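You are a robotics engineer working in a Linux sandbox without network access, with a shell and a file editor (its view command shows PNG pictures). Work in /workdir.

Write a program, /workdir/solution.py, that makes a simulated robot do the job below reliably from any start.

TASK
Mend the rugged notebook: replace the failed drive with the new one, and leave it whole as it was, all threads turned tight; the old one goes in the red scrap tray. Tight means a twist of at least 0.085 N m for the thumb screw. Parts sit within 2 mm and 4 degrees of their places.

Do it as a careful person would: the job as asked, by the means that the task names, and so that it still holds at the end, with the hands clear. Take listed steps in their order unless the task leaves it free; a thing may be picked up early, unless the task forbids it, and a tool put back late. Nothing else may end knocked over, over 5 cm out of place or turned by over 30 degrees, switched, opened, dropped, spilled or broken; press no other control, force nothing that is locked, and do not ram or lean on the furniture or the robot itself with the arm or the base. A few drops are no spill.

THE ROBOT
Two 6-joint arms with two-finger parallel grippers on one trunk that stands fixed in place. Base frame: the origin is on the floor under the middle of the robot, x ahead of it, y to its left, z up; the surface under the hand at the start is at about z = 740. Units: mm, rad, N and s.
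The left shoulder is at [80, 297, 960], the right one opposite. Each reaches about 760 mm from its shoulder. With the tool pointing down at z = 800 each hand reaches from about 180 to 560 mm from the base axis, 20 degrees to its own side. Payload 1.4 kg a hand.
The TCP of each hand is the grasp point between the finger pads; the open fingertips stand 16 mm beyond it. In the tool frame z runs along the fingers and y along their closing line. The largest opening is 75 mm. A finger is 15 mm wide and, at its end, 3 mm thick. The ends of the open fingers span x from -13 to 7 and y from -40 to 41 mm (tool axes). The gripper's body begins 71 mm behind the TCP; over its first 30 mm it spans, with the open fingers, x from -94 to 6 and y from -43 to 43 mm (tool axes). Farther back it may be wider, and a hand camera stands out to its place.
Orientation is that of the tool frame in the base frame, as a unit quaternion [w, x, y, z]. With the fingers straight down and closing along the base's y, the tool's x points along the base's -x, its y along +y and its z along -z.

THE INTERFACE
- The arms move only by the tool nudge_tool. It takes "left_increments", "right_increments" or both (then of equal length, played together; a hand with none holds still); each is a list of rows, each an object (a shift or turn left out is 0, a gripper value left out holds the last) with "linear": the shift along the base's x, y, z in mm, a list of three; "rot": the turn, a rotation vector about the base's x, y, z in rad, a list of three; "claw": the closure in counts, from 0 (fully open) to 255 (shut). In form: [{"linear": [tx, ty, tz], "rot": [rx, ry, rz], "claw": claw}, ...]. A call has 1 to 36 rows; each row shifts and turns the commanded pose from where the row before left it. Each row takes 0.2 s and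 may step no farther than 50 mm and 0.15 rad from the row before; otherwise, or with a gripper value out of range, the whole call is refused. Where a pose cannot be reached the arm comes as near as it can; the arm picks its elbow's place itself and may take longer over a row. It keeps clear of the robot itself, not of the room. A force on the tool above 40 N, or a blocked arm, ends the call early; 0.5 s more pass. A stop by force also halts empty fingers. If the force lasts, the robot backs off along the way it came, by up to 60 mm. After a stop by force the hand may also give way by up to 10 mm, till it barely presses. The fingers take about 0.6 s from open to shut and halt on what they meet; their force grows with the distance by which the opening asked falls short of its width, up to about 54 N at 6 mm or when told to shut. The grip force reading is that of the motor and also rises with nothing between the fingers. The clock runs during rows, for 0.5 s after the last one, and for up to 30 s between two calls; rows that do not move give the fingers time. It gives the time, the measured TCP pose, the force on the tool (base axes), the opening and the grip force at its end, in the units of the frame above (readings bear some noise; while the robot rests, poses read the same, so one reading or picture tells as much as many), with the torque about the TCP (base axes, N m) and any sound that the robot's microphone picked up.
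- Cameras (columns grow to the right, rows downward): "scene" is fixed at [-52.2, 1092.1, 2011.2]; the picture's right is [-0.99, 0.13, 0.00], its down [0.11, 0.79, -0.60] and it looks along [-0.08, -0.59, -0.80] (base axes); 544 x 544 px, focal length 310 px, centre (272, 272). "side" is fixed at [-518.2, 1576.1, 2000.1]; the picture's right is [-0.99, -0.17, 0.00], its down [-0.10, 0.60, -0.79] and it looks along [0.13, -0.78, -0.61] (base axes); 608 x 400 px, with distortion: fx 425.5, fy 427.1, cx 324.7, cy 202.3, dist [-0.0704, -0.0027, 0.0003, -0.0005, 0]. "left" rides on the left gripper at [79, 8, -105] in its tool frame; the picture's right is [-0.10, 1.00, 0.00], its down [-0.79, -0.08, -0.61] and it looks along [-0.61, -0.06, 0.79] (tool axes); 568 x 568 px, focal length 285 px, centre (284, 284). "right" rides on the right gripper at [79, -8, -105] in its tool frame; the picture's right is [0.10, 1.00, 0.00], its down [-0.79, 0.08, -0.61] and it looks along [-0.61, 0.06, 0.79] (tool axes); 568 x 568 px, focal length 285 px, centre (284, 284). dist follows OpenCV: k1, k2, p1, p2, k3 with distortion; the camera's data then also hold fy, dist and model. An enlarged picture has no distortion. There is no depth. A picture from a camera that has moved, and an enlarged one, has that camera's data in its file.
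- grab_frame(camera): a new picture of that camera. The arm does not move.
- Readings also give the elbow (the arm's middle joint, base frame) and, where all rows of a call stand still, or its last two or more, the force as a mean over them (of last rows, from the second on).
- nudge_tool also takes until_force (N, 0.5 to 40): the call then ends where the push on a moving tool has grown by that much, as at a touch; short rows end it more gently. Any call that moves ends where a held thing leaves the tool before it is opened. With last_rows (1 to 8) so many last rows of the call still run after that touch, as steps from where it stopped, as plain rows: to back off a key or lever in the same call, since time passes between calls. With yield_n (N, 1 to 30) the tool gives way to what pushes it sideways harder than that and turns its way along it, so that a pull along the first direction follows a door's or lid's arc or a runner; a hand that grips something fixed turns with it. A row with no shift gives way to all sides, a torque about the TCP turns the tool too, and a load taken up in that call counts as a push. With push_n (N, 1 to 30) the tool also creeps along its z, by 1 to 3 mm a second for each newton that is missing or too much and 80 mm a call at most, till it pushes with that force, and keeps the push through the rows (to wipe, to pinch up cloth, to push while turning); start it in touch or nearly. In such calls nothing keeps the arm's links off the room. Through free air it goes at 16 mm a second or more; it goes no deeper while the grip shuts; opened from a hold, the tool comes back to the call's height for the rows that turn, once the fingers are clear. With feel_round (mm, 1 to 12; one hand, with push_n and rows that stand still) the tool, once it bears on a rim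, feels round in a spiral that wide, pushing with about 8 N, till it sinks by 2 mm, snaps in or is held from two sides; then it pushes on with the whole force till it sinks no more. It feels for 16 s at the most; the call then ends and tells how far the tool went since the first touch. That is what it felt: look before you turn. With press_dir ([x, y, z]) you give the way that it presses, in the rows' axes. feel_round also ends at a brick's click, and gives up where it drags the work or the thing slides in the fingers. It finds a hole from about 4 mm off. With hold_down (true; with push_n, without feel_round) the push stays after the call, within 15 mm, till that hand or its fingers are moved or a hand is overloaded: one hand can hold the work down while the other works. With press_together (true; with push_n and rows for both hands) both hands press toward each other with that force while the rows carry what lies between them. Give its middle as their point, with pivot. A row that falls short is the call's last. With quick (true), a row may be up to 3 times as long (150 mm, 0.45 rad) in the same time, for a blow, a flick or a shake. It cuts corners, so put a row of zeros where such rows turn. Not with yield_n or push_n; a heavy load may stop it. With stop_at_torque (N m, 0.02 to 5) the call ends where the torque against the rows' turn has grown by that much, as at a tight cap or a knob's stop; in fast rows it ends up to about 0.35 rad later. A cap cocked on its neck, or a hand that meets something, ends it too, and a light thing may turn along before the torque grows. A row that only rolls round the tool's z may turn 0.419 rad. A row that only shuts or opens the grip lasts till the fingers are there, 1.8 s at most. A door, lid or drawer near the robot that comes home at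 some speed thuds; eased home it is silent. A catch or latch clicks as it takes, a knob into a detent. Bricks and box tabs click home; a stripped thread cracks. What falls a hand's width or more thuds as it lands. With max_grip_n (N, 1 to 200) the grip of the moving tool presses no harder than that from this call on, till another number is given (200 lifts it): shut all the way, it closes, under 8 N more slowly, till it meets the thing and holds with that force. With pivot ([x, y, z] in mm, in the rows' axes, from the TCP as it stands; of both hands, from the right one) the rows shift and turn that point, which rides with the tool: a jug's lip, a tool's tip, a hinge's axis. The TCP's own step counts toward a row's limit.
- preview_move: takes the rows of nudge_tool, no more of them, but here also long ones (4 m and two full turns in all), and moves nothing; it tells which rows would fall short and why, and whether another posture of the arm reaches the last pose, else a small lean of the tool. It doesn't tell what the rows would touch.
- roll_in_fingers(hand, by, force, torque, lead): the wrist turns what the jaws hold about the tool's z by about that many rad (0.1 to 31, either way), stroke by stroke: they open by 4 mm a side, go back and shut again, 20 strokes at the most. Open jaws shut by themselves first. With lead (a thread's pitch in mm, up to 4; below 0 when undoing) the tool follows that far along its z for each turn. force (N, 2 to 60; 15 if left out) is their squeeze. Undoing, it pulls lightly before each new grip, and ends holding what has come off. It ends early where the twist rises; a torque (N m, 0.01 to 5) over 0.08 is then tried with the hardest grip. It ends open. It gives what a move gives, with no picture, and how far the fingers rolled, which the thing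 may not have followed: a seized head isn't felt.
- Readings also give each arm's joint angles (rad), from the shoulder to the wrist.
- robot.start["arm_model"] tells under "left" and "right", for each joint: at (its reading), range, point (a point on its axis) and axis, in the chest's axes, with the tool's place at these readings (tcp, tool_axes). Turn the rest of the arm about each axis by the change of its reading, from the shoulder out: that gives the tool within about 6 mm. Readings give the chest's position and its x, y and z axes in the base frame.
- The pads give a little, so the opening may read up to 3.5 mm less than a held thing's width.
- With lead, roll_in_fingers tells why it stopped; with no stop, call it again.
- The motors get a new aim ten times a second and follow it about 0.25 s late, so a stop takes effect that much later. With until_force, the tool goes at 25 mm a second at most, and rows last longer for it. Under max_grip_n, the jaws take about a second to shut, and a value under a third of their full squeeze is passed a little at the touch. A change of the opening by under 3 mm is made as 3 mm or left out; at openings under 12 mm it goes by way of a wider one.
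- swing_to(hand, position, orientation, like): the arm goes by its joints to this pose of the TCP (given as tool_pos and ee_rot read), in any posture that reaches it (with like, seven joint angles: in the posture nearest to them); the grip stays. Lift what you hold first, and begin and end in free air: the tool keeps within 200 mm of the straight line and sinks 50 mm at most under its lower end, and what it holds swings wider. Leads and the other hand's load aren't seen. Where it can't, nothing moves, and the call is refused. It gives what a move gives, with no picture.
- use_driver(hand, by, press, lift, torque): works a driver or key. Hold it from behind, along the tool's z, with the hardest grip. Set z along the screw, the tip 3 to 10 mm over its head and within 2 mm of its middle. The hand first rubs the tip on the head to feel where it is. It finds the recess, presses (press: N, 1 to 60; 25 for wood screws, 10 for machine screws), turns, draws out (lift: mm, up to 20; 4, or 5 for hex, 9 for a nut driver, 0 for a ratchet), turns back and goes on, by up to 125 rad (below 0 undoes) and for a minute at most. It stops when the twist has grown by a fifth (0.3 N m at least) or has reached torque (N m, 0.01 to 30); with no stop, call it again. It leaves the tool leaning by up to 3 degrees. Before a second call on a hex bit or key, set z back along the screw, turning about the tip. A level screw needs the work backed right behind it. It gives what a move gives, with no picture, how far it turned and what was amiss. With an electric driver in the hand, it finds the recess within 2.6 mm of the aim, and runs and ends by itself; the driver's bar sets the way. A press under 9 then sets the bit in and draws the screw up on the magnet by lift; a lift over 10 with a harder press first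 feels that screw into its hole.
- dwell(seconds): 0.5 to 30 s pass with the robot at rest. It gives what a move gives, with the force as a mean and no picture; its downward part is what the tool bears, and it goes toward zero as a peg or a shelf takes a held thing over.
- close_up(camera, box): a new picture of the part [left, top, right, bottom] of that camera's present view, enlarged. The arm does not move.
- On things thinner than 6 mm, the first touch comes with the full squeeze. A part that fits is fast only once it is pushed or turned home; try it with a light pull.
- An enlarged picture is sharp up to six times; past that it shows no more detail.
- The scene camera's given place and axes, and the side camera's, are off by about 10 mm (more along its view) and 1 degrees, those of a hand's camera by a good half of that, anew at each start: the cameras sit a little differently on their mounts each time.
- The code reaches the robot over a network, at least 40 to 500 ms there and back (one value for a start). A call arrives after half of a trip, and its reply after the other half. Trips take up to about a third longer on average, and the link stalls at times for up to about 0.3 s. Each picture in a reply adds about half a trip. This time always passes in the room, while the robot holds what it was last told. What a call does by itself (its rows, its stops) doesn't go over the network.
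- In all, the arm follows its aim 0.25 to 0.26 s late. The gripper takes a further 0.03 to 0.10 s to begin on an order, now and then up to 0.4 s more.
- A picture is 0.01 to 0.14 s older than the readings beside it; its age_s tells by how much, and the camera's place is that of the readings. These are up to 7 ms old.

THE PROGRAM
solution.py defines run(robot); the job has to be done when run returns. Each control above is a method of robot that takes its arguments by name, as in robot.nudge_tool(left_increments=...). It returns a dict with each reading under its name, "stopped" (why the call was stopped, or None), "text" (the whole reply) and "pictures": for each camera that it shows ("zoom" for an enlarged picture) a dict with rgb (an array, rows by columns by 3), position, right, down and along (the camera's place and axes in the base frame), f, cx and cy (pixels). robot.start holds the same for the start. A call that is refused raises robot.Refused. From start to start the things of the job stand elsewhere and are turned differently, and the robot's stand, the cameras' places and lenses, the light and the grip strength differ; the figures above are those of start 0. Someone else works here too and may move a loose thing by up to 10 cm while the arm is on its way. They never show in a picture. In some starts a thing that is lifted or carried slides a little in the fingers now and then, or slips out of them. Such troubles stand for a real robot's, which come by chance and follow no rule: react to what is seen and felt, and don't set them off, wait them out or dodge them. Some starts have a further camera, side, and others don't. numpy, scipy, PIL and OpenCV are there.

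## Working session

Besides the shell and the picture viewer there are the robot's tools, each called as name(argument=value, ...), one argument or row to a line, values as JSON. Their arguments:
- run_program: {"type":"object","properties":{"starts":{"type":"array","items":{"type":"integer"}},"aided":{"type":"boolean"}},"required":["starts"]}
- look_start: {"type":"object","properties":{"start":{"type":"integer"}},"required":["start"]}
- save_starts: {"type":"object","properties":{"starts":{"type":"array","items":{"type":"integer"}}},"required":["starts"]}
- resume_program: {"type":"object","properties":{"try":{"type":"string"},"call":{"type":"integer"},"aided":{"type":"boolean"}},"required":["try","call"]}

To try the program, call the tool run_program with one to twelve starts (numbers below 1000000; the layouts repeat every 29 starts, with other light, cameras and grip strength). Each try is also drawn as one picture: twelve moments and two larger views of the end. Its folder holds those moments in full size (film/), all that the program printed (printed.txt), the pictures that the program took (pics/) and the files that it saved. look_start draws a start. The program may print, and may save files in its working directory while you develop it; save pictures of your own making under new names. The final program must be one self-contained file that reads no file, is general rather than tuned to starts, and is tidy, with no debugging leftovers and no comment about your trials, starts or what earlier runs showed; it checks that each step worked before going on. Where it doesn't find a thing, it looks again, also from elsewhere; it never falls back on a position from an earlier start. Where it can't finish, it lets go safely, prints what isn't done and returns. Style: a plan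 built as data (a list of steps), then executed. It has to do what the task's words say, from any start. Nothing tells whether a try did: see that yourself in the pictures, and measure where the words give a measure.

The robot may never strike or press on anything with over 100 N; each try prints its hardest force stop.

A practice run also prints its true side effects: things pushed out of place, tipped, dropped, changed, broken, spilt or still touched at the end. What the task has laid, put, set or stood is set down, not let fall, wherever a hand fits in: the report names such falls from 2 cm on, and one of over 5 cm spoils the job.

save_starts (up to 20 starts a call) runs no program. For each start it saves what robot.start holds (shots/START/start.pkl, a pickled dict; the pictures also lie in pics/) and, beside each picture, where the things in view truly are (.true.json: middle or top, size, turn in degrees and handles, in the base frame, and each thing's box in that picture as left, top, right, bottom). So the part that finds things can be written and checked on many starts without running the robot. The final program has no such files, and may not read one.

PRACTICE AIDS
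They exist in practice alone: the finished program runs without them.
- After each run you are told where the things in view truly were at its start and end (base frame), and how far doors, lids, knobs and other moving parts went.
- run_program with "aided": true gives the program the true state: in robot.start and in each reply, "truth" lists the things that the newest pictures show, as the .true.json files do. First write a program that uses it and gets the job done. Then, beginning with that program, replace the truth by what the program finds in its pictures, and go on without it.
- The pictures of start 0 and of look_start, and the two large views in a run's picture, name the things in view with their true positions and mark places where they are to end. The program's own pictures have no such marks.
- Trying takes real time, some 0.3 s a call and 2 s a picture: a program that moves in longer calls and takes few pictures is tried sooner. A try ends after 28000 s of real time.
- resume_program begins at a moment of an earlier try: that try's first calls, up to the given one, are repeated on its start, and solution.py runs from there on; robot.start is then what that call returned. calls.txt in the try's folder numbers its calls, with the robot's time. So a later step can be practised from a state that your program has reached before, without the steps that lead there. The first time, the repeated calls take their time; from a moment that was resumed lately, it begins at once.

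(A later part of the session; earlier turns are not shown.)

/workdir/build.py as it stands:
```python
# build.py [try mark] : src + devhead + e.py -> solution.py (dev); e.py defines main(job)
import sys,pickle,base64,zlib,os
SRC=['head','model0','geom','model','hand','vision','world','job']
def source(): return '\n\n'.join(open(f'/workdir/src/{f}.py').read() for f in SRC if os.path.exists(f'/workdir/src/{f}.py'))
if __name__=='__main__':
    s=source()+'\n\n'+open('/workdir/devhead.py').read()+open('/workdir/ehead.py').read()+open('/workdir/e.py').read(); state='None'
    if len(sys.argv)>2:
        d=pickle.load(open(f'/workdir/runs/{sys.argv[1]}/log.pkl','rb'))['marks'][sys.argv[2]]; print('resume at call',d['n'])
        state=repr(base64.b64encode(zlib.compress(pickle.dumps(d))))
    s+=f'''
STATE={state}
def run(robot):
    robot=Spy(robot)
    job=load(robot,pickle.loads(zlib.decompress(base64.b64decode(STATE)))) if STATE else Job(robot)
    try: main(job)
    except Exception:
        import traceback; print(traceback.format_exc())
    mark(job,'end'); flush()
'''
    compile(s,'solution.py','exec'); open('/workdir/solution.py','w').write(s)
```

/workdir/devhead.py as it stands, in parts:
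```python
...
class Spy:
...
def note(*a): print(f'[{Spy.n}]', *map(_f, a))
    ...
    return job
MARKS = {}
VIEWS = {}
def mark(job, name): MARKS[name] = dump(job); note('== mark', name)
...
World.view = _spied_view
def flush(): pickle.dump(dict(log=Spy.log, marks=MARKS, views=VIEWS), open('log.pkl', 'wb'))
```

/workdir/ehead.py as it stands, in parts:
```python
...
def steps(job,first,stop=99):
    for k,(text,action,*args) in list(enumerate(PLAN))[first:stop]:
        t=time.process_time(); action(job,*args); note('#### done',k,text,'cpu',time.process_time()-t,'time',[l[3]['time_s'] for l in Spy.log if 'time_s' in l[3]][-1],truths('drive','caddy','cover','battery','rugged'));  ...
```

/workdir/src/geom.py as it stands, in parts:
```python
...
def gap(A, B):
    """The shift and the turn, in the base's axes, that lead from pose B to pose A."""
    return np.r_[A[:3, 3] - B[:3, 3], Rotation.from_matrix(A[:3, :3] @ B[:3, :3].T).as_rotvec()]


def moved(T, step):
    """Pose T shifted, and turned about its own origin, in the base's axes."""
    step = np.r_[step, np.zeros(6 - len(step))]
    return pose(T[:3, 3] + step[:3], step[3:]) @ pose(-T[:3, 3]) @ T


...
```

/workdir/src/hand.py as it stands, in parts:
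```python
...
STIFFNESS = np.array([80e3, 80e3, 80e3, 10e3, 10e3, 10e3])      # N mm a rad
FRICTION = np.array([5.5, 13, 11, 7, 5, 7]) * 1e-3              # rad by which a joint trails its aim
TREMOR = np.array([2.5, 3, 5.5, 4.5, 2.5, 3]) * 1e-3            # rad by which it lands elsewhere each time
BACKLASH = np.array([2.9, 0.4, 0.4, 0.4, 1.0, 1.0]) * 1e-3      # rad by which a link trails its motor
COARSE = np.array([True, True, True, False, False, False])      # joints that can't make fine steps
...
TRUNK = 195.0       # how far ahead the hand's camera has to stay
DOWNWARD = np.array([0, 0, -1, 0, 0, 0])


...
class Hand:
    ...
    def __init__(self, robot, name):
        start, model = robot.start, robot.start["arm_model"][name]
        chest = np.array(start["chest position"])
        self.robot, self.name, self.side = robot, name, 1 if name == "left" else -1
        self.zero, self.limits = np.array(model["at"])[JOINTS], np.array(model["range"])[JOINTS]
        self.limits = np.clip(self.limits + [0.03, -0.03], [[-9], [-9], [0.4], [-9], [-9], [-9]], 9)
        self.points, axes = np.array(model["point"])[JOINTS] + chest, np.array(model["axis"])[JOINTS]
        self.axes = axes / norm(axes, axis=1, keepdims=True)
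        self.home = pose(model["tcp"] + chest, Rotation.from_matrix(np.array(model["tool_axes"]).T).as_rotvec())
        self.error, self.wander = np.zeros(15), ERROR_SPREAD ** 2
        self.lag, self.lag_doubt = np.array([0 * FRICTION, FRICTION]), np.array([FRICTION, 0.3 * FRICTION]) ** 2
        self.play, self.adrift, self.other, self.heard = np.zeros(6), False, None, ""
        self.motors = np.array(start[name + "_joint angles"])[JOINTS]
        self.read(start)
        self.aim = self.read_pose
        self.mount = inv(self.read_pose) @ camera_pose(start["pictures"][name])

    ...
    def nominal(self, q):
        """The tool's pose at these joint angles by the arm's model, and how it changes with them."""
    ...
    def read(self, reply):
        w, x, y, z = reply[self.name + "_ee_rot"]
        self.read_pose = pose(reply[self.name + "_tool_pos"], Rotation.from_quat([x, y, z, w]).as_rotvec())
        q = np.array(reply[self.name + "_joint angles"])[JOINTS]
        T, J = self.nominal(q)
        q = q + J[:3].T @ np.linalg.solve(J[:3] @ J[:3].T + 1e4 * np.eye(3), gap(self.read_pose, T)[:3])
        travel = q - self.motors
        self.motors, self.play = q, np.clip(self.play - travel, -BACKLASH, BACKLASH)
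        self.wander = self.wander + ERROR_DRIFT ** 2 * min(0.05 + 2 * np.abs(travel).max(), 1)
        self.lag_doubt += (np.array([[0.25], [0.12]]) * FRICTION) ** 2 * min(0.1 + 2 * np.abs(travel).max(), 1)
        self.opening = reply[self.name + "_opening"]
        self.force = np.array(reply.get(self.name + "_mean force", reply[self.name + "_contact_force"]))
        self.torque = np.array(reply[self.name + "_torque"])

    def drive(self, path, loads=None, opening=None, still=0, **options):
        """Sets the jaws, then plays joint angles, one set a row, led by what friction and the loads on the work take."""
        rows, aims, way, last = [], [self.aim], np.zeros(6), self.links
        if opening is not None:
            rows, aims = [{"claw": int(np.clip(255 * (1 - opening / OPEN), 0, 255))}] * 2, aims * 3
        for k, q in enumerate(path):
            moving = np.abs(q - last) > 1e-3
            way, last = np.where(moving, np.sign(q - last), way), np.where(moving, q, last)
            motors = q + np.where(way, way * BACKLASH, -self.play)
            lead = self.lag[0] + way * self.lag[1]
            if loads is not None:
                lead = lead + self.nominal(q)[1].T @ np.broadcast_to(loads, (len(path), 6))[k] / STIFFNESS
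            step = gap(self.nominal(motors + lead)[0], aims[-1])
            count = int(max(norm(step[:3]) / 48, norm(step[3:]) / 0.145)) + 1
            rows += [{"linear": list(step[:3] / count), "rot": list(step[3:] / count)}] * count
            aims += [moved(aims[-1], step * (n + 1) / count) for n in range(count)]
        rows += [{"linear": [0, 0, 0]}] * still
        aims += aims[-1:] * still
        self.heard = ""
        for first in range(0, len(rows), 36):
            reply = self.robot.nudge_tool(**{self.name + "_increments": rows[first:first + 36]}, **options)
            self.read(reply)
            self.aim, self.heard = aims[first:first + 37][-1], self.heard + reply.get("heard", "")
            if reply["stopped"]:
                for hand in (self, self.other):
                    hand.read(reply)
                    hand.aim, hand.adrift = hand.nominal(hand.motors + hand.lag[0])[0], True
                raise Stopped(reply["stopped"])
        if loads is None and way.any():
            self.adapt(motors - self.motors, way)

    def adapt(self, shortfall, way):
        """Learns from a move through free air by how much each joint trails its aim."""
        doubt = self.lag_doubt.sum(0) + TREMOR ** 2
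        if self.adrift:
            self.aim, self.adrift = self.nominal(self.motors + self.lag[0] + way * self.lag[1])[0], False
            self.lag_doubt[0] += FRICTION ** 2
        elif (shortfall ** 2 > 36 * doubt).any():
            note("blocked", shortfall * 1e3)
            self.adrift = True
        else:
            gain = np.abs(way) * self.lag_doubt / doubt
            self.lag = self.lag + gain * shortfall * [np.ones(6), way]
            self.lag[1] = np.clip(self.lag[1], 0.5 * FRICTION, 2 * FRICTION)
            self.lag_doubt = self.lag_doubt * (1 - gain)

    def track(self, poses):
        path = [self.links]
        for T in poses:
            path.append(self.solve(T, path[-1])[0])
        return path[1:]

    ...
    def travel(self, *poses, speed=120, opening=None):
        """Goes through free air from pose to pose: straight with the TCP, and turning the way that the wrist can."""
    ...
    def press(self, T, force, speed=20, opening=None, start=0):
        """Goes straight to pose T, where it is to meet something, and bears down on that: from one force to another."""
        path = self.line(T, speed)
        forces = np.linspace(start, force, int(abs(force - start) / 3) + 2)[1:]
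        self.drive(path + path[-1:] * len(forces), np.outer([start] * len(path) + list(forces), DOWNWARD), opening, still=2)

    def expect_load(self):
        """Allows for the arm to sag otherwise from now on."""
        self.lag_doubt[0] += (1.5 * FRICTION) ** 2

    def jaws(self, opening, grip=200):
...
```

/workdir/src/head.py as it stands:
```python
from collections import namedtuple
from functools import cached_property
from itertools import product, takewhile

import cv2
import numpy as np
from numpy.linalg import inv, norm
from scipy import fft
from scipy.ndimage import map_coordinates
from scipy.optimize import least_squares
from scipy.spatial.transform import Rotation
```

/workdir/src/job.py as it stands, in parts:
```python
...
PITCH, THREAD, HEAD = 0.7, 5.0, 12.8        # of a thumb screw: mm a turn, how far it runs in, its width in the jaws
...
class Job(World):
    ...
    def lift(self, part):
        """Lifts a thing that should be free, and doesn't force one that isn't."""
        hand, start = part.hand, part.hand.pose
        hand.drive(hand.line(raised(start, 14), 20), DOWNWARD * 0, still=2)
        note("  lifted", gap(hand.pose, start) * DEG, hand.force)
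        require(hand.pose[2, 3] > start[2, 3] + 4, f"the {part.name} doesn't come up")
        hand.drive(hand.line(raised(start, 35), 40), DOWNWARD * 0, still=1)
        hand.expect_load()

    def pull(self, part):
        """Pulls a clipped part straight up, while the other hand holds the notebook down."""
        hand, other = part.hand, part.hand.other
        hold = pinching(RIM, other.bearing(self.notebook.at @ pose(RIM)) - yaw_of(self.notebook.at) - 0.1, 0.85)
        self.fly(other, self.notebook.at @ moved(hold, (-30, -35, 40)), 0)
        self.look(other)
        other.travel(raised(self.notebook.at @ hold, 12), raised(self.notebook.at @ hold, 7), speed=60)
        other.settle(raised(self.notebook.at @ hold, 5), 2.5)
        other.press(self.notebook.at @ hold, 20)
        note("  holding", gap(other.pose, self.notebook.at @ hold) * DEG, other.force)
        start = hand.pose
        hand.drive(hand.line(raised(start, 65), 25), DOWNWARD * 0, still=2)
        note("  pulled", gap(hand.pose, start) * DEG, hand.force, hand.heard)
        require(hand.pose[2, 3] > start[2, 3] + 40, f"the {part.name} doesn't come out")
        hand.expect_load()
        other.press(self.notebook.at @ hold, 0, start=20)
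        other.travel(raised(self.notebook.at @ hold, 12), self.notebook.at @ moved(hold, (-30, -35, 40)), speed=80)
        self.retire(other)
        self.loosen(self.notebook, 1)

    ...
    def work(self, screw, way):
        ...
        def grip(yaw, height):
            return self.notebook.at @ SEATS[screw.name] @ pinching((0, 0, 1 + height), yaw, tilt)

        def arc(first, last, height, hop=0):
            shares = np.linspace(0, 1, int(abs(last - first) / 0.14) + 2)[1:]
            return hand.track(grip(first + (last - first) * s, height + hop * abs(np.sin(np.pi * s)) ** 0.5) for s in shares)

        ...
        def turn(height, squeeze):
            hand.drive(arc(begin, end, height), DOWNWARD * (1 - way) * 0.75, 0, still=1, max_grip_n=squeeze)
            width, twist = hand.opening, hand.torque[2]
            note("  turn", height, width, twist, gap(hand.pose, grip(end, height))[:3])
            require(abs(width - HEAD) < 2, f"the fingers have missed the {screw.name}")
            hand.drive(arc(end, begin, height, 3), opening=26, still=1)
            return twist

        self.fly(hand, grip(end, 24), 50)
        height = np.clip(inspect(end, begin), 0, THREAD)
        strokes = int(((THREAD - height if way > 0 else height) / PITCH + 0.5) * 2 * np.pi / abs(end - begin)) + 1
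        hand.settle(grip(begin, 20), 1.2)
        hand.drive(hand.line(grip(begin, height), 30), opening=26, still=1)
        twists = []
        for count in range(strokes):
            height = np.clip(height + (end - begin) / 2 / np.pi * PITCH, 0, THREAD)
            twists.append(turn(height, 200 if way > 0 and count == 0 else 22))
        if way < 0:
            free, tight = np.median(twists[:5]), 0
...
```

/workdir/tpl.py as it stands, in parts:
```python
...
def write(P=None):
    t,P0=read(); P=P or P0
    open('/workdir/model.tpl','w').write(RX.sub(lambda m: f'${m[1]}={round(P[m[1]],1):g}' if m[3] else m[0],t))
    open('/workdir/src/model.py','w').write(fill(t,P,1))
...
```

```bash
cd /workdir && cp -r src old/src3 && python - <<'EOF'
import re
p='src/hand.py'; s=open(p).read()
s=s.replace('''TREMOR = np.array([2.5, 3, 5.5, 4.5, 2.5, 3]) * 1e-3            # rad by which it lands elsewhere each time
''','''TREMOR = np.repeat([0.7, 0.0025], 3)                            # by how much the tool lands elsewhere each time
''')
s=s.replace('''        self.lag, self.lag_doubt = np.array([0 * FRICTION, FRICTION]), np.array([FRICTION, 0.3 * FRICTION]) ** 2
        self.play, self.adrift, self.other, self.heard = np.zeros(6), False, None, ""
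''','''        self.friction, self.weight = FRICTION, 0.0
        self.lag_doubt = np.diag(np.r_[8 * TREMOR, 0.3 * FRICTION, 0] ** 2)     # of the aim, the friction and the weight
        self.play, self.other, self.heard = np.zeros(6), None, ""
''')
s=s.replace('''        self.lag_doubt += (np.array([[0.25], [0.12]]) * FRICTION) ** 2 * min(0.1 + 2 * np.abs(travel).max(), 1)
''','''        spread = FRICTION ** 2 * min(np.abs(travel[:3]).max(), 1)
        self.lag_doubt[:12, :12] += block_diag(np.diag(0.3 * TREMOR) ** 2 + 0.03 * J * spread @ J.T, np.diag(0.005 * spread))
''')
s=s.replace('''            lead = self.lag[0] + way * self.lag[1]
            if loads is not None:
                lead = lead + self.nominal(q)[1].T @ np.broadcast_to(loads, (len(path), 6))[k] / STIFFNESS
            step = gap(self.nominal(motors + lead)[0], aims[-1])
            count = int(max(norm(step[:3]) / 48, norm(step[3:]) / 0.145)) + 1
''','''            push = np.broadcast_to(0 if pushes is None else pushes, len(path))[k] - self.weight
            lead = way * self.friction - push * self.nominal(q)[1][2] / STIFFNESS
            step = gap(self.nominal(motors + lead)[0], aims[-1])
            count = int(max(norm(step[:3]) / 48, norm(step[3:]) / 0.145) / (3 if options.get("quick") else 1)) + 1
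''')
s=s.replace('def drive(self, path, loads=None,','def drive(self, path, pushes=None,')
s=s.replace('led by what friction and the loads on the work take."""','led by what friction and the downward pushes take."""')
s=s.replace('''                    hand.aim, hand.adrift = hand.nominal(hand.motors + hand.lag[0])[0], True
''','''                    hand.aim = hand.read_pose
                    hand.lag_doubt[:6, :6] += np.diag(10 * TREMOR) ** 2
''')
s=s.replace('if loads is None and way.any():','if pushes is None and way.any():')
a=s.index('    def adapt('); b=s.index('    def track(')
s=s[:a]+'''    def adapt(self, shortfall, way):
        """Learns from a move through free air where the arm's aim is, and how friction and weight make it trail that."""
        J, moving = self.nominal(self.motors)[1], way != 0
        slopes, shortfall = np.c_[-inv(J), np.diag(way), J[2] / STIFFNESS][moving], shortfall[moving]
        spread = slopes @ self.lag_doubt @ slopes.T + slopes[:, :6] * TREMOR ** 2 @ slopes[:, :6].T
        spread += np.diag(0.15 * FRICTION[moving]) ** 2
        SHORT.append((Spy.n, self.name, shortfall @ inv(spread) @ shortfall, way, J[:, moving] @ shortfall, self.friction, self.weight))
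        if shortfall @ inv(spread) @ shortfall > 80:
            note("blocked", shortfall * 1e3)
            self.lag_doubt[:6, :6] += np.diag(8 * TREMOR) ** 2
            return
        gain = self.lag_doubt @ slopes.T @ inv(spread)
        step, self.lag_doubt = gain @ shortfall, self.lag_doubt - gain @ spread @ gain.T
        self.aim, self.weight = moved(self.aim, step[:6]), self.weight + step[12]
        self.friction = np.clip(self.friction + step[6:12], 0.5 * FRICTION, 2 * FRICTION)

'''+s[b:]
s=s.replace('''np.outer([start] * len(path) + list(forces), DOWNWARD), opening''','''[start] * len(path) + list(forces), opening''')
s=s.replace('''    def expect_load(self):
        """Allows for the arm to sag otherwise from now on."""
        self.lag_doubt[0] += (1.5 * FRICTION) ** 2
''','''    def expect_load(self, doubt):
        """Forgets the weight that the hand has borne, and allows for one of about so many N."""
        self.weight, self.lag_doubt = 0.0, block_diag(self.lag_doubt[:12, :12], doubt ** 2)
''')
s=s.replace('DOWNWARD = np.array([0, 0, -1, 0, 0, 0])\n','')
open(p,'w').write(s)
p='src/head.py'; s=open(p).read()
s=s.replace('from scipy.ndimage','from scipy.linalg import block_diag\nfrom scipy.ndimage'); open(p,'w').write(s)
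p='src/job.py'; s=open(p).read()
s=s.replace('DOWNWARD * 0,','0,')
s=s.replace('''40), 0, still=1)
        hand.expect_load()''','''40), 0, still=1)
        hand.expect_load(2)''')
s=s.replace('''come out")
        hand.expect_load()''','''come out")
        hand.expect_load(2)''')
s=s.replace('hand.expect_load()','hand.expect_load(0)')
s=s.replace('''        def arc(first, last, height, hop=0):
            shares = np.linspace(0, 1, int(abs(last - first) / 0.14) + 2)[1:]''','''        def arc(first, last, height, pace, hop=0):
            shares = np.linspace(0, 1, int(abs(last - first) / pace) + 2)[1:]''')
s=s.replace('''            hand.drive(arc(begin, end, height), DOWNWARD * (1 - way) * 0.75, 0, still=1, max_grip_n=squeeze)
''','''            quick = bool(0.3 < height < THREAD - 1.2)
            hand.drive(arc(begin, end, height, 0.28 if quick else 0.14), 2.5, 0, still=1, max_grip_n=squeeze, quick=quick)
''')
s=s.replace('''arc(end, begin, height, 3), opening=26, still=1)''','''arc(end, begin, height, 0.28, 3), opening=26, still=1, quick=True)
            note("     back", gap(hand.pose, grip(begin, height))[:3])''')
s=s.replace('''+ 0.5) * 2 * np.pi / abs(end - begin)) + 1''','''+ 0.3) * 2 * np.pi / abs(end - begin)) + 1''')
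open(p,'w').write(s)
p='devhead.py'; s=open(p).read()
s=s.replace('MARKS = {}','MARKS = {}\nSHORT = []').replace('views=VIEWS)','views=VIEWS, short=SHORT)'); open(p,'w').write(s)
EOF
grep -n "DOWNWARD\|\.lag\b\|adrift" src/*.py; cat > e.py <<'EOF'
def main(job): steps(job,0)
EOF
python build.py; cat runs/028_start1/printed.txt | cut -c1-200 | head -60
```

```text
[25] sites 42
[25] route 51.60 [-0.    2.61 36.79 -0.2  -0.2  -1.56] [385.52 407.07   0.  ] 1.58
[27] look notebook:0.91 cover:0.99 battery:0.86 right screw:1.00
[29] look notebook:0.71 cover:0.95 battery:0.95 right screw:1.00
[30]   align 0.42 [-0.38 -0.15  0.12 -0.17 -0.29 -0.04]
[31]   at grip [-1.12  0.8  -0.69  0.21  0.36  0.09] [0.12 0.62 2.85]
[32]   shut 51.70 [-0.42  0.31 -0.85  0.17  0.13  0.04]
[33] look notebook:0.77 cover:0.98 battery:0.95 right screw:1.00
[35] look notebook:0.67 cover:0.93 right screw:1.00
[38]   holding [ 1.07 -4.14 -5.3  -0.52 -0.25 -0.32] [-0.59 -0.73 18.74]
[39] EXTRA heard:pop
[39]   pulled [-4.32  1.91 58.15  0.62  1.41  0.  ] [ 0.17  0.45 -5.14] pop
[44] look notebook:0.82 cover:1.00 battery:0.99
[46] look notebook:0.75 cover:1.00 battery:0.98
[47]   put [-0.57 -0.88  0.58 -0.22  0.01 -0.01] [ 1.62 -0.86  2.27]
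[51] look notebook:0.81 cover:1.00 battery:0.93
[51] #### done 1 take out the battery cpu 2.50 time 109.80 [('service cover', [461.0, 165.0, 789.0], -90.0, 0), ('drive', [290.0, -130.0, 750.0], -110.0, 0), ('clip-in battery', [391.0, 410.0, 754.0],
[51] == mark 1
[51] stroke 0.25 -1.60 1.40
[55] look notebook:0.67 cover:0.45 battery:0.69 left screw:1.00
[57] look notebook:0.77 cover:1.00 left screw:1.00 right screw:1.00
[57]   screw [ 0.07  0.07  0.01  0.06 -0.1  -0.  ] [('thumb screw', [511.0, 253.0, 786.0], -90.0, 0), ('thumb screw', [511.0, 77.0, 786.0], -90.0, 0)]
[62]   turn 0.34 12.40 -0.02 [-0.7  -0.07  0.53]
[64]   turn 0.67 12.80 -0.02 [-0.64  0.23 -0.48]
[66]   turn 1.01 12.60 -0.02 [-0.76  0.23  0.56]
[68]   turn 1.34 12.80 -0.06 [-0.53 -0.45 -0.08]
[70]   turn 1.68 12.80 -0.01 [-0.76 -0.8  -0.55]
[72]   turn 2.01 12.60 -0.06 [-0.18  0.49  0.24]
[74]   turn 2.35 12.60 -0.04 [-0.65 -0.4   0.27]
[76]   turn 2.68 12.80 -0.06 [-0.82 -0.21 -0.65]
[78]   turn 3.01 12.80 0.00 [-0.35  0.22  0.42]
[80]   turn 3.35 12.80 -0.06 [-0.6  -0.3  -0.16]
[82]   turn 3.68 12.80 -0.03 [-1.13 -1.51 -1.04]
[84]   turn 4.02 12.80 -0.04 [-0.94 -0.83 -0.69]
[86]   turn 4.35 12.60 0.00 [-0.97  0.61 -0.37]
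[88]   turn 4.69 12.80 0.00 [-0.52 -0.31  0.15]
[90]   turn 5.00 12.80 -0.03 [-0.73 -0.35 -0.47]
[92]   turn 5.00 12.60 -0.03 [-0.46 -0.32  0.58]
[96] look notebook:0.80 cover:0.90 left screw:1.00 right screw:1.00
[98] look notebook:0.68 cover:0.43 battery:0.68 left screw:0.86
[98]   screw [ 0.41  0.02  3.86 -0.02  0.27 -0.01] [('thumb screw', [511.0, 253.0, 791.0], 131.0, 0), ('thumb screw', [511.0, 77.0, 786.0], -90.0, 0)]
[98] #### done 2 undo the cover's left screw cpu 3.08 time 356.10 [('service cover', [461.0, 165.0, 789.0], -90.0, 0), ('drive', [290.0, -130.0, 750.0], -110.0, 0), ('clip-in battery', [391.0, 410.0, 
[98] == mark 2
[98] stroke 0.25 -1.96 1.04
[102] look notebook:0.74 cover:0.61 battery:0.73 right screw:0.87
[104] look notebook:0.86 cover:0.77 right screw:1.00
[104]   screw [ 0.18  0.06 -0.47 -0.05 -0.04  0.  ] [('thumb screw', [511.0, 253.0, 791.0], 131.0, 0), ('thumb screw', [511.0, 77.0, 786.0], -90.0, 0)]
[107]   turn 0.33 12.20 -0.02 [-0.38  0.41 -1.6 ]
[109]   turn 0.67 12.80 -0.02 [ 0.1   1.98 -0.53]
[111]   turn 1.00 12.80 -0.01 [ 0.39  1.71 -0.09]
[113]   turn 1.34 12.80 -0.04 [-1.28  0.32  0.9 ]
[115]   turn 1.67 12.60 0.00 [-0.53  0.15 -0.66]
[117]   turn 2.01 12.80 -0.10 [ 0.07  0.91 -0.34]
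[119]   turn 2.34 12.80 -0.04 [ 0.76  1.81 -0.53]
[121]   turn 2.67 12.60 -0.07 [-0.1   1.   -1.84]
[123]   turn 3.01 12.80 -0.07 [-0.33  0.53 -1.2 ]
[125]   turn 3.34 12.80 -0.04 [-0.86 -0.   -0.33]
[127]   turn 3.68 12.80 -0.06 [-0.83 -0.65  0.22]
[129]   turn 4.01 12.60 0.00 [ 0.71  0.86 -1.77]
[131]   turn 4.34 12.80 -0.03 [-1.64 -0.   -1.35]
```

run_program(
  starts=[1,2,0,13],
  aided=true,
)

```text
start 1: the program ran to its end; ended at 467 s after 140 calls; force stops 0; side effects: none; picture: runs/030_start1/film.png
truly, at the start (base frame, mm): service cover middle [461.0, 165.0, 789.0], turned -90.0 degrees; drive middle [290.0, -130.0, 750.0], turned -110.0 degrees; clip-in battery middle [373.0, 165.0, 782.0], turned -90.0 degrees; thumb screw middle [511.0, 253.0, 786.0], turned -90.0 degrees; thumb screw middle [511.0, 77.0, 786.0], turned -90.0 degrees; red scrap tray top [548.0, -148.0, 744.0], turned -107.0 degrees; rugged notebook middle [435.0, 165.0, 771.0], turned -90.0 degrees; screw block middle [410.0, -100.0, 748.0], turned -90.0 degrees; steel thumb nut middle [281.0, -365.0, 757.0], turned 90.0 degrees; cooler clip middle [329.0, -365.0, 762.0], turned -90.0 degrees; red scrap tray middle [548.0, -148.0, 752.0], turned -107.0 degrees; notebook leaflet middle [678.0, 206.0, 873.0], turned -90.0 degrees; cooler clip middle [329.0, -410.0, 762.0], turned -90.0 degrees
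truly, at the end (base frame, mm): service cover middle [461.0, 165.0, 789.0], turned -90.0 degrees; drive middle [290.0, -130.0, 750.0], turned -110.0 degrees; clip-in battery middle [393.0, 411.0, 754.0], turned -1.0 degrees; thumb screw middle [510.0, 77.0, 791.0], turned 134.0 degrees; red scrap tray top [548.0, -148.0, 744.0], turned -107.0 degrees; rugged notebook middle [435.0, 165.0, 771.0], turned -90.0 degrees; notebook leaflet middle [678.0, 206.0, 873.0], turned -90.0 degrees; screw block middle [410.0, -100.0, 748.0], turned -90.0 degrees; cooler clip middle [329.0, -410.0, 762.0], turned -90.0 degrees; steel thumb nut middle [281.0, -411.0, 757.0], turned 90.0 degrees; steel thumb nut middle [281.0, -457.0, 757.0], turned 90.0 degrees; beeper middle [329.0, -455.0, 754.0], turned -90.0 degrees; cooler clip middle [329.0, -365.0, 762.0], turned -90.0 degrees; steel thumb nut middle [281.0, -365.0, 757.0], turned 90.0 degrees; parts block middle [305.0, -435.0, 746.0], turned -90.0 degrees; steel thumb nut middle [281.0, -503.0, 757.0], turned 90.0 degrees
0.1  0.61 0.71]
[109]      back [ 1.18 -0.85  0.46]
[110]   turn 1.34 12.80 -0.07 [ 0.24  1.39 -0.71]
[111]      back [-0.38  0.08  0.04]
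[112]   turn 1.67 12.60 -0.06 [ 0.08  1.2  -0.33]
[113]      back [-0.98  0.35  0.12]
[114]   turn 2.01 12.80 -0.05 [-0.2   1.1  -0.18]
[115]      back [ 0.65  0.33 -0.03]
[116]   turn 2.34 12.80 -0.05 [-0.62  1.05 -1.  ]
[117]      back [-1.06  0.13  0.3 ]
[118]   turn 2.67 12.60 -0.01 [-0.15  1.1  -0.76]
[119]      back [-1.77 -0.23  0.73]
[120]   turn 3.01 12.80 -0.05 [-0.26  1.6  -0.76]
[121]      back [-0.08  0.06  0.71]
[122]   turn 3.34 12.80 -0.04 [-0.27  1.36 -0.4 ]
[123]      back [0.21 1.07 0.33]
[124]   turn 3.68 12.80 -0.04 [-1.    0.35 -1.24]
[125]      back [-1.02  1.14 -0.17]
[126]   turn 4.01 12.60 -0.04 [-0.58  0.63 -0.8 ]
[127]      back [-0.63  1.94  0.91]
[128]   turn 4.34 12.80 -0.05 [-1.62 -0.09 -0.03]
[129]      back [-0.55 -0.43  0.35]
[130]   turn 4.68 12.80 -0.03 [ 0.22  1.84 -0.69]
[131]      back [-0.13  1.   -0.11]
[132]   turn 5.00 12.80 -0.01 [-0.49  1.76 -1.16]
[133]      back [-1.25  0.96 -0.13]
[134]   turn 5.00 12.60 -0.02 [-1.15  0.42 -0.79]
[135]      back [-0.36  1.12 -0.53]
[138] look notebook:0.71 cover:0.82 right screw:1.00
[140] look notebook:0.87 cover:0.41 battery:0.78 right screw:0.95
[140]   screw [-0.06 -0.    3.27  0.06 -0.31  0.  ] [('thumb screw', [511.0, 253.0, 791.0], 133.0, 0), ('thumb screw', [510.0, 77.0, 791.0], 134.0, 0)]
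Traceback (most recent call last):
  File "solution.py", line 1326, in run
    try: main(job)
         ~~~~^^^^^
  File "solution.py", line 1320, in main
    def main(job): steps(job,0)
                   ~~~~~^^^^^^^
  File "solution.py", line 1319, in steps
    t=time.process_time(); action(job,*args); note('#### done',k,text,'cpu',time.process_time()-t,'time',[l[3]['time_s'] for l in Spy.log if 'time_s' in l[3]][-1],truths('drive','caddy','cover','battery','rugged')); mark(job,str(k))
                           ~~~~~~^^^^^^^^^^^
  File "solution.py", line 1173, in undo
    self.work(self.parts[name], 1)
    ~~~~~~~~~^^^^^^^^^^^^^^^^^^^^^
  File "solution.py", line 1168, in work
    require(height > THREAD - 1.5 if way > 0 else height < 1.5, f"the {screw.name} hasn't run its whole way")
    ~~~~~~~^^^^^^^^^^^^^^^^^^^^^^^^^^^^^^^^^^^^^^^^^^^^^^^^^^^^^^^^^^^^^^^^^^^^^^^^^^^^^^^^^^^^^^^^^^^^^^^^^^
  File "solution.py", line 864, in require
    raise Trouble(complaint)
<run_path>.Trouble: the right screw hasn't run its whole way

[140] == mark end

start 2: the program ran to its end; ended at 298 s after 102 calls; force stops 0; side effects: wl cover is still touched; picture: runs/030_start2/film.png
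truly, at the start (base frame, mm): service cover middle [511.0, 115.0, 789.0], turned -90.0 degrees; drive middle [334.0, -162.0, 750.0], turned -56.0 degrees; clip-in battery middle [423.0, 115.0, 782.0], turned -90.0 degrees; thumb screw middle [561.0, 203.0, 786.0], turned -90.0 degrees; thumb screw middle [561.0, 27.0, 786.0], turned -90.0 degrees; red scrap tray top [559.0, -190.0, 744.0], turned -90.0 degrees; screw block middle [460.0, -150.0, 748.0], turned -90.0 degrees; white precision screwdriver middle [330.0, 645.0, 747.0], turned -178.0 degrees; blue precision screwdriver middle [372.0, 645.0, 747.0], turned 4.0 degrees; red precision screwdriver middle [422.0, 645.0, 747.0], turned 4.0 degrees; red scrap tray middle [559.0, -190.0, 752.0], turned -90.0 degrees; rugged notebook middle [485.0, 115.0, 771.0], turned -90.0 degrees; yellow precision screwdriver middle [471.0, 645.0, 747.0], turned 2.0 degrees; cooler clip middle [379.0, -415.0, 762.0], turned -90.0 degrees; green precision screwdriver middle [319.0, 780.0, 747.0], turned -5.0 degrees; orange precision screwdriver middle [378.0, 780.0, 747.0], turned 177.0 degrees
truly, at the end (base frame, mm): service cover middle [511.0, 115.0, 789.0], turned -90.0 degrees; drive middle [334.0, -162.0, 750.0], turned -56.0 degrees; clip-in battery middle [429.0, 362.0, 754.0], turned 0.0 degrees; thumb screw middle [561.0, 27.0, 786.0], turned -90.0 degrees; red scrap tray top [559.0, -190.0, 744.0], turned -90.0 degrees; rugged notebook middle [485.0, 115.0, 771.0], turned -90.0 degrees; notebook leaflet middle [734.0, 115.0, 873.0], turned -90.0 degrees; steel thumb nut middle [331.0, -415.0, 757.0], turned 90.0 degrees; cooler clip middle [379.0, -415.0, 762.0], turned -90.0 degrees; steel thumb nut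 middle [331.0, -461.0, 757.0], turned 90.0 degrees; cooler clip middle [379.0, -460.0, 762.0], turned -90.0 degrees; steel thumb nut middle [331.0, -507.0, 757.0], turned 90.0 degrees; screw block middle [460.0, -150.0, 748.0], turned -90.0 degrees; parts block middle [355.0, -485.0, 746.0], turned -90.0 degrees; beeper middle [379.0, -505.0, 754.0], turned -90.0 degrees; steel thumb nut middle [331.0, -553.0, 757.0], turned 90.0 degrees
7 -0.  ]
[82]   turn 4.12 12.90 -0.02 [-1.39 -0.28 -0.63]
[83]      back [ 1.76 -0.12  0.83]
[84]   turn 4.46 12.90 0.00 [-1.86  1.2  -4.09]
[85]      back [0.03 0.29 0.32]
[86]   turn 4.79 12.60 -0.05 [-0.49  0.78 -0.08]
[87]      back [-0.87  0.67  0.36]
[88]   turn 5.00 12.60 -0.03 [-0.78  0.68 -0.25]
[89]      back [0.01 1.17 0.49]
[90]   turn 5.00 12.90 -0.03 [-0.73  0.23  0.06]
[91]      back [0.52 0.74 1.66]
[94] look notebook:0.78 cover:0.77 left screw:1.00 right screw:1.00
[96] look notebook:0.87 cover:0.49 battery:0.31 left screw:0.76
[96]   without notebook:0.86 cover:0.51 left screw:0.75
[96]   screw [ 0.39  0.1   4.06 -0.39  0.64 -0.01] [('thumb screw', [561.0, 203.0, 791.0], -135.0, 0), ('thumb screw', [561.0, 27.0, 786.0], -90.0, 0)]
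[96] #### done 2 undo the cover's left screw cpu 3.25 time 280.80 [('service cover', [511.0, 115.0, 789.0], -90.0, 0), ('drive', [334.0, -162.0, 750.0], -56.0, 0), ('clip-in battery', [429.0, 362.0, 754.0], 0.0, 0), ('rugged notebook', [485.0, 115.0, 771.0], -90.0, 0)]
[96] == mark 2
[96] stroke 0.65 -1.70 0.60
[100] look notebook:0.85 cover:0.86 battery:0.69 left screw:0.76 right screw:1.00
[101] blocked [ 36.44 134.35  -7.37 150.28 -27.56  22.56]
[102] look notebook:0.53 cover:0.27
[102]   without notebook:0.50
[102]   screw [ 0.01 -0.05  0.41  0.65 -0.89 -0.02] [('thumb screw', [560.0, 203.0, 791.0], -135.0, 0), ('thumb screw', [561.0, 27.0, 786.0], -90.0, 0)]
Traceback (most recent call last):
  File "solution.py", line 1326, in run
    try: main(job)
         ~~~~^^^^^
  File "solution.py", line 1320, in main
    def main(job): steps(job,0)
                   ~~~~~^^^^^^^
  File "solution.py", line 1319, in steps
    t=time.process_time(); action(job,*args); note('#### done',k,text,'cpu',time.process_time()-t,'time',[l[3]['time_s'] for l in Spy.log if 'time_s' in l[3]][-1],truths('drive','caddy','cover','battery','rugged')); mark(job,str(k))
                           ~~~~~~^^^^^^^^^^^
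  File "solution.py", line 1173, in undo
    self.work(self.parts[name], 1)
    ~~~~~~~~~^^^^^^^^^^^^^^^^^^^^^
  File "solution.py", line 1151, in work
    height = np.clip(inspect(end, begin), 0, THREAD)
                     ~~~~~~~^^^^^^^^^^^^
  File "solution.py", line 1137, in inspect
    require(seen, f"I don't see the {screw.name}")
    ~~~~~~~^^^^^^^^^^^^^^^^^^^^^^^^^^^^^^^^^^^^^^^
  File "solution.py", line 864, in require
    raise Trouble(complaint)
<run_path>.Trouble: I don't see the right screw

[102] == mark end

start 0: the program ran to its end; ended at 51 s after 19 calls; force stops 1, the hardest at 46 N; side effects: none; picture: runs/030_start0/film.png
truly, at the start (base frame, mm): service cover middle [561.0, 215.0, 789.0], turned -90.0 degrees; drive middle [396.0, -91.0, 750.0], turned -44.0 degrees; clip-in battery middle [473.0, 215.0, 782.0], turned -90.0 degrees; thumb screw middle [611.0, 303.0, 786.0], turned -90.0 degrees; thumb screw middle [611.0, 127.0, 786.0], turned -90.0 degrees; red scrap tray top [639.0, -67.0, 744.0], turned -78.0 degrees; screw block middle [510.0, -50.0, 748.0], turned -90.0 degrees; steel thumb nut middle [381.0, -315.0, 757.0], turned 90.0 degrees; rugged notebook middle [535.0, 215.0, 771.0], turned -90.0 degrees; cooler clip middle [429.0, -315.0, 762.0], turned -90.0 degrees; steel thumb nut middle [381.0, -361.0, 757.0], turned 90.0 degrees; cooler clip middle [429.0, -360.0, 762.0], turned -90.0 degrees; parts block middle [405.0, -385.0, 746.0], turned -90.0 degrees; steel thumb nut middle [381.0, -407.0, 757.0], turned 90.0 degrees; beeper middle [429.0, -405.0, 754.0], turned -90.0 degrees; red scrap tray middle [639.0, -67.0, 752.0], turned -78.0 degrees
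truly, at the end (base frame, mm): service cover middle [561.0, 215.0, 789.0], turned -90.0 degrees; drive middle [396.0, -91.0, 750.0], turned -44.0 degrees; clip-in battery middle [473.0, 215.0, 782.0], turned -90.0 degrees; thumb screw middle [611.0, 303.0, 786.0], turned -90.0 degrees; thumb screw middle [611.0, 127.0, 786.0], turned -90.0 degrees; red scrap tray top [639.0, -67.0, 744.0], turned -78.0 degrees; screw block middle [510.0, -50.0, 748.0], turned -90.0 degrees; rugged notebook middle [535.0, 215.0, 771.0], turned -90.0 degrees; red scrap tray middle [639.0, -67.0, 752.0], turned -78.0 degrees; steel thumb nut middle [381.0, -315.0, 757.0], turned 90.0 degrees; cooler clip middle [429.0, -315.0, 762.0], turned -90.0 degrees; cooler clip middle [429.0, -360.0, 762.0], turned -90.0 degrees; steel thumb nut middle [381.0, -361.0, 757.0], turned 90.0 degrees; parts block middle [405.0, -385.0, 746.0], turned -90.0 degrees; white precision screwdriver middle [380.0, 745.0, 747.0], turned -178.0 degrees; blue precision screwdriver middle [422.0, 745.0, 747.0], turned 4.0 degrees
[5] calibrate 6.21 [-7.19 -6.49 17.36 -0.29  0.06  0.37]
[10] calibrate 0.73 [ 1.49 -1.13 -3.84  0.27 -0.02 -0.37]
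[13] guess notebook 0.46 [537.09 203.13] 0.00 notebook:0.72 cover:1.00 battery:0.95 left screw:1.00 right screw:1.00
[13] guess notebook 0.37 [547.09 188.13] -0.31 notebook:0.72 cover:1.00 battery:0.95 left screw:0.74 right screw:0.36
[13] guess notebook 0.32 [517.09 178.13] -1.68 notebook:0.16 cover:0.02 battery:0.09 left screw:0.23 right screw:0.00
[15] look notebook:0.96 cover:0.95 battery:0.98 left screw:1.00
[17] look notebook:0.80 cover:0.64 battery:0.88 left screw:0.89
[19] STOP stopped in row 26 (right hand): the force on the tool passed its limit at 46 N (the readings are from after the stop); the commanded pose is now the m
Traceback (most recent call last):
  File "solution.py", line 1326, in run
    try: main(job)
         ~~~~^^^^^
  File "solution.py", line 1320, in main
    def main(job): steps(job,0)
                   ~~~~~^^^^^^^
  File "solution.py", line 1319, in steps
    t=time.process_time(); action(job,*args); note('#### done',k,text,'cpu',time.process_time()-t,'time',[l[3]['time_s'] for l in Spy.log if 'time_s' in l[3]][-1],truths('drive','caddy','cover','battery','rugged')); mark(job,str(k))
                           ~~~~~~^^^^^^^^^^^
  File "solution.py", line 948, in survey
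    self.fly(hand, self.notebook.at @ pointing(place, yaw, tilt), OPEN)
    ~~~~~~~~^^^^^^^^^^^^^^^^^^^^^^^^^^^^^^^^^^^^^^^^^^^^^^^^^^^^^^^^^^^
  File "solution.py", line 882, in fly
    hand.travel(*stops, speed=110 if part else 170, opening=opening)
    ~~~~~~~~~~~^^^^^^^^^^^^^^^^^^^^^^^^^^^^^^^^^^^^^^^^^^^^^^^^^^^^^
  File "solution.py", line 351, in travel
    self.drive(path[1:], opening=opening, still=2)
    ~~~~~~~~~~^^^^^^^^^^^^^^^^^^^^^^^^^^^^^^^^^^^^
  File "solution.py", line 306, in drive
    raise Stopped(reply["stopped"])
<run_path>.Stopped: stopped in row 26 (right hand): the force on the tool passed its limit at 46 N (the readings are from after the stop); the commanded pose is now the measured one

[19] == mark end

start 13: the program ran to its end; ended at 722 s after 231 calls; force stops 0; side effects: none; picture: runs/030_start13/film.png
truly, at the start (base frame, mm): service cover middle [411.0, 215.0, 789.0], turned -90.0 degrees; drive middle [237.0, -125.0, 750.0], turned 110.0 degrees; clip-in battery middle [323.0, 215.0, 782.0], turned -90.0 degrees; thumb screw middle [461.0, 303.0, 786.0], turned -90.0 degrees; thumb screw middle [461.0, 127.0, 786.0], turned -90.0 degrees; red scrap tray top [474.0, -65.0, 744.0], turned -86.0 degrees; rugged notebook middle [385.0, 215.0, 771.0], turned -90.0 degrees; screw block middle [360.0, -50.0, 748.0], turned -90.0 degrees; red scrap tray middle [474.0, -65.0, 752.0], turned -86.0 degrees; cooler clip middle [279.0, -315.0, 762.0], turned -90.0 degrees; steel thumb nut middle [231.0, -315.0, 757.0], turned 90.0 degrees; notebook leaflet middle [616.0, 317.0, 873.0], turned -90.0 degrees; cooler clip middle [279.0, -360.0, 762.0], turned -90.0 degrees; steel thumb nut middle [231.0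, -361.0, 757.0], turned 90.0 degrees; parts block middle [255.0, -385.0, 746.0], turned -90.0 degrees; beeper middle [279.0, -405.0, 754.0], turned -90.0 degrees
truly, at the end (base frame, mm): steel caddy middle [311.0, 574.0, 751.0], turned 0.0 degrees; service cover middle [323.0, 450.0, 774.0], turned 1.0 degrees; drive middle [237.0, -125.0, 750.0], turned 110.0 degrees; clip-in battery middle [324.0, 461.0, 754.0], turned 0.0 degrees; thumb screw middle [257.0, 574.0, 753.0], turned -138.0 degrees; thumb screw middle [234.0, 498.0, 771.0], turned 52.0 degrees; thumb screw middle [410.0, 501.0, 771.0], turned -137.0 degrees; failed drive middle [411.0, 155.0, 771.0], turned -90.0 degrees; red scrap tray top [474.0, -65.0, 744.0], turned -86.0 degrees; beeper middle [279.0, -405.0, 754.0], turned -90.0 degrees; cooler clip middle [279.0, -360.0, 762.0], turned -90.0 degrees; steel thumb nut middle [231.0, -407.0, 757.0], turned 90.0 degrees; steel thumb nut middle [231.0, -453.0, 757.0], turned 90.0 degrees; parts block middle [255.0, -385.0, 746.0], turned -90.0 degrees; steel thumb nut middle [231.0, -361.0, 757.0], turned 90.0 degrees; cooler clip middle [279.0, -315.0, 762.0], turned -90.0 degrees
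ew:1.00
[206]   screw [ 0.07 -0.24  4.21  0.47 -0.03 -0.  ] [('thumb screw', [411.0, 223.0, 778.0], 131.0, 0), ('thumb screw', [234.0, 498.0, 771.0], 52.0, 0), ('thumb screw', [410.0, 501.0, 771.0], -137.0, 0)]
[206] #### done 5 undo the caddy's screw cpu 3.07 time 669.60 [('steel caddy', [411.0, 169.0, 771.0], -90.0, 0), ('service cover', [323.0, 450.0, 774.0], 1.0, 0), ('drive', [237.0, -125.0, 750.0], 110.0, 0), ('clip-in battery', [324.0, 461.0, 754.0], 0.0, 0), ('failed drive', [411.0, 155.0, 771.0], -90.0, 0), ('rugged notebook', [385.0, 215.0, 771.0], -90.0, 0)]
[206] == mark 5
[209] sites 16
[209] route 5 [ -2.61 -39.4   30.19   0.    -0.25   0.  ] [318.59 577.47   0.  ] 1.58
[211] look notebook:0.72 caddy:0.91 old drive:0.97 inner screw:1.00
[213] look notebook:0.50 caddy:0.92 old drive:0.95 inner screw:1.00
[214]   align 0.36 [ 0.27  0.14 -0.63 -0.23 -0.28 -0.09]
[215]   at grip [-1.1   0.35 -0.34  0.03  0.05 -0.29] [-1.51  0.42  2.55]
[216]   shut 3.90 [-1.11  0.79 -0.38 -0.05  0.16 -0.21]
[217] look notebook:0.58 caddy:0.92 old drive:0.83 inner screw:0.32
[217]   without notebook:0.58 caddy:0.92 old drive:0.87
[218]   lifted [-0.76  0.4  12.18  0.02  0.04 -0.  ] [ 0.63 -0.55 -2.19]
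[221] look cover:0.79 caddy:0.82
[223] look cover:0.72 caddy:0.83
[224]   put [-0.61 -1.05  1.41 -0.07 -0.09 -0.12] [ 0.48 -0.28  3.07]
[228] look cover:0.49 caddy:0.84
[228] #### done 6 take off the caddy cpu 2.26 time 714.20 [('steel caddy', [311.0, 574.0, 751.0], 0.0, 0), ('service cover', [323.0, 450.0, 774.0], 1.0, 0), ('drive', [237.0, -125.0, 750.0], 110.0, 0), ('clip-in battery', [324.0, 461.0, 754.0], 0.0, 0)]
[228] == mark 6
[231] sites 0
Traceback (most recent call last):
  File "solution.py", line 1326, in run
    try: main(job)
         ~~~~^^^^^
  File "solution.py", line 1320, in main
    def main(job): steps(job,0)
                   ~~~~~^^^^^^^
  File "solution.py", line 1319, in steps
    t=time.process_time(); action(job,*args); note('#### done',k,text,'cpu',time.process_time()-t,'time',[l[3]['time_s'] for l in Spy.log if 'time_s' in l[3]][-1],truths('drive','caddy','cover','battery','rugged')); mark(job,str(k))
                           ~~~~~~^^^^^^^^^^^
  File "solution.py", line 1186, in remove
    require(route, f"I find no place for the {name}")
    ~~~~~~~^^^^^^^^^^^^^^^^^^^^^^^^^^^^^^^^^^^^^^^^^^
  File "solution.py", line 864, in require
    raise Trouble(complaint)
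<run_path>.Trouble: I find no place for the old drive

[231] == mark end
```

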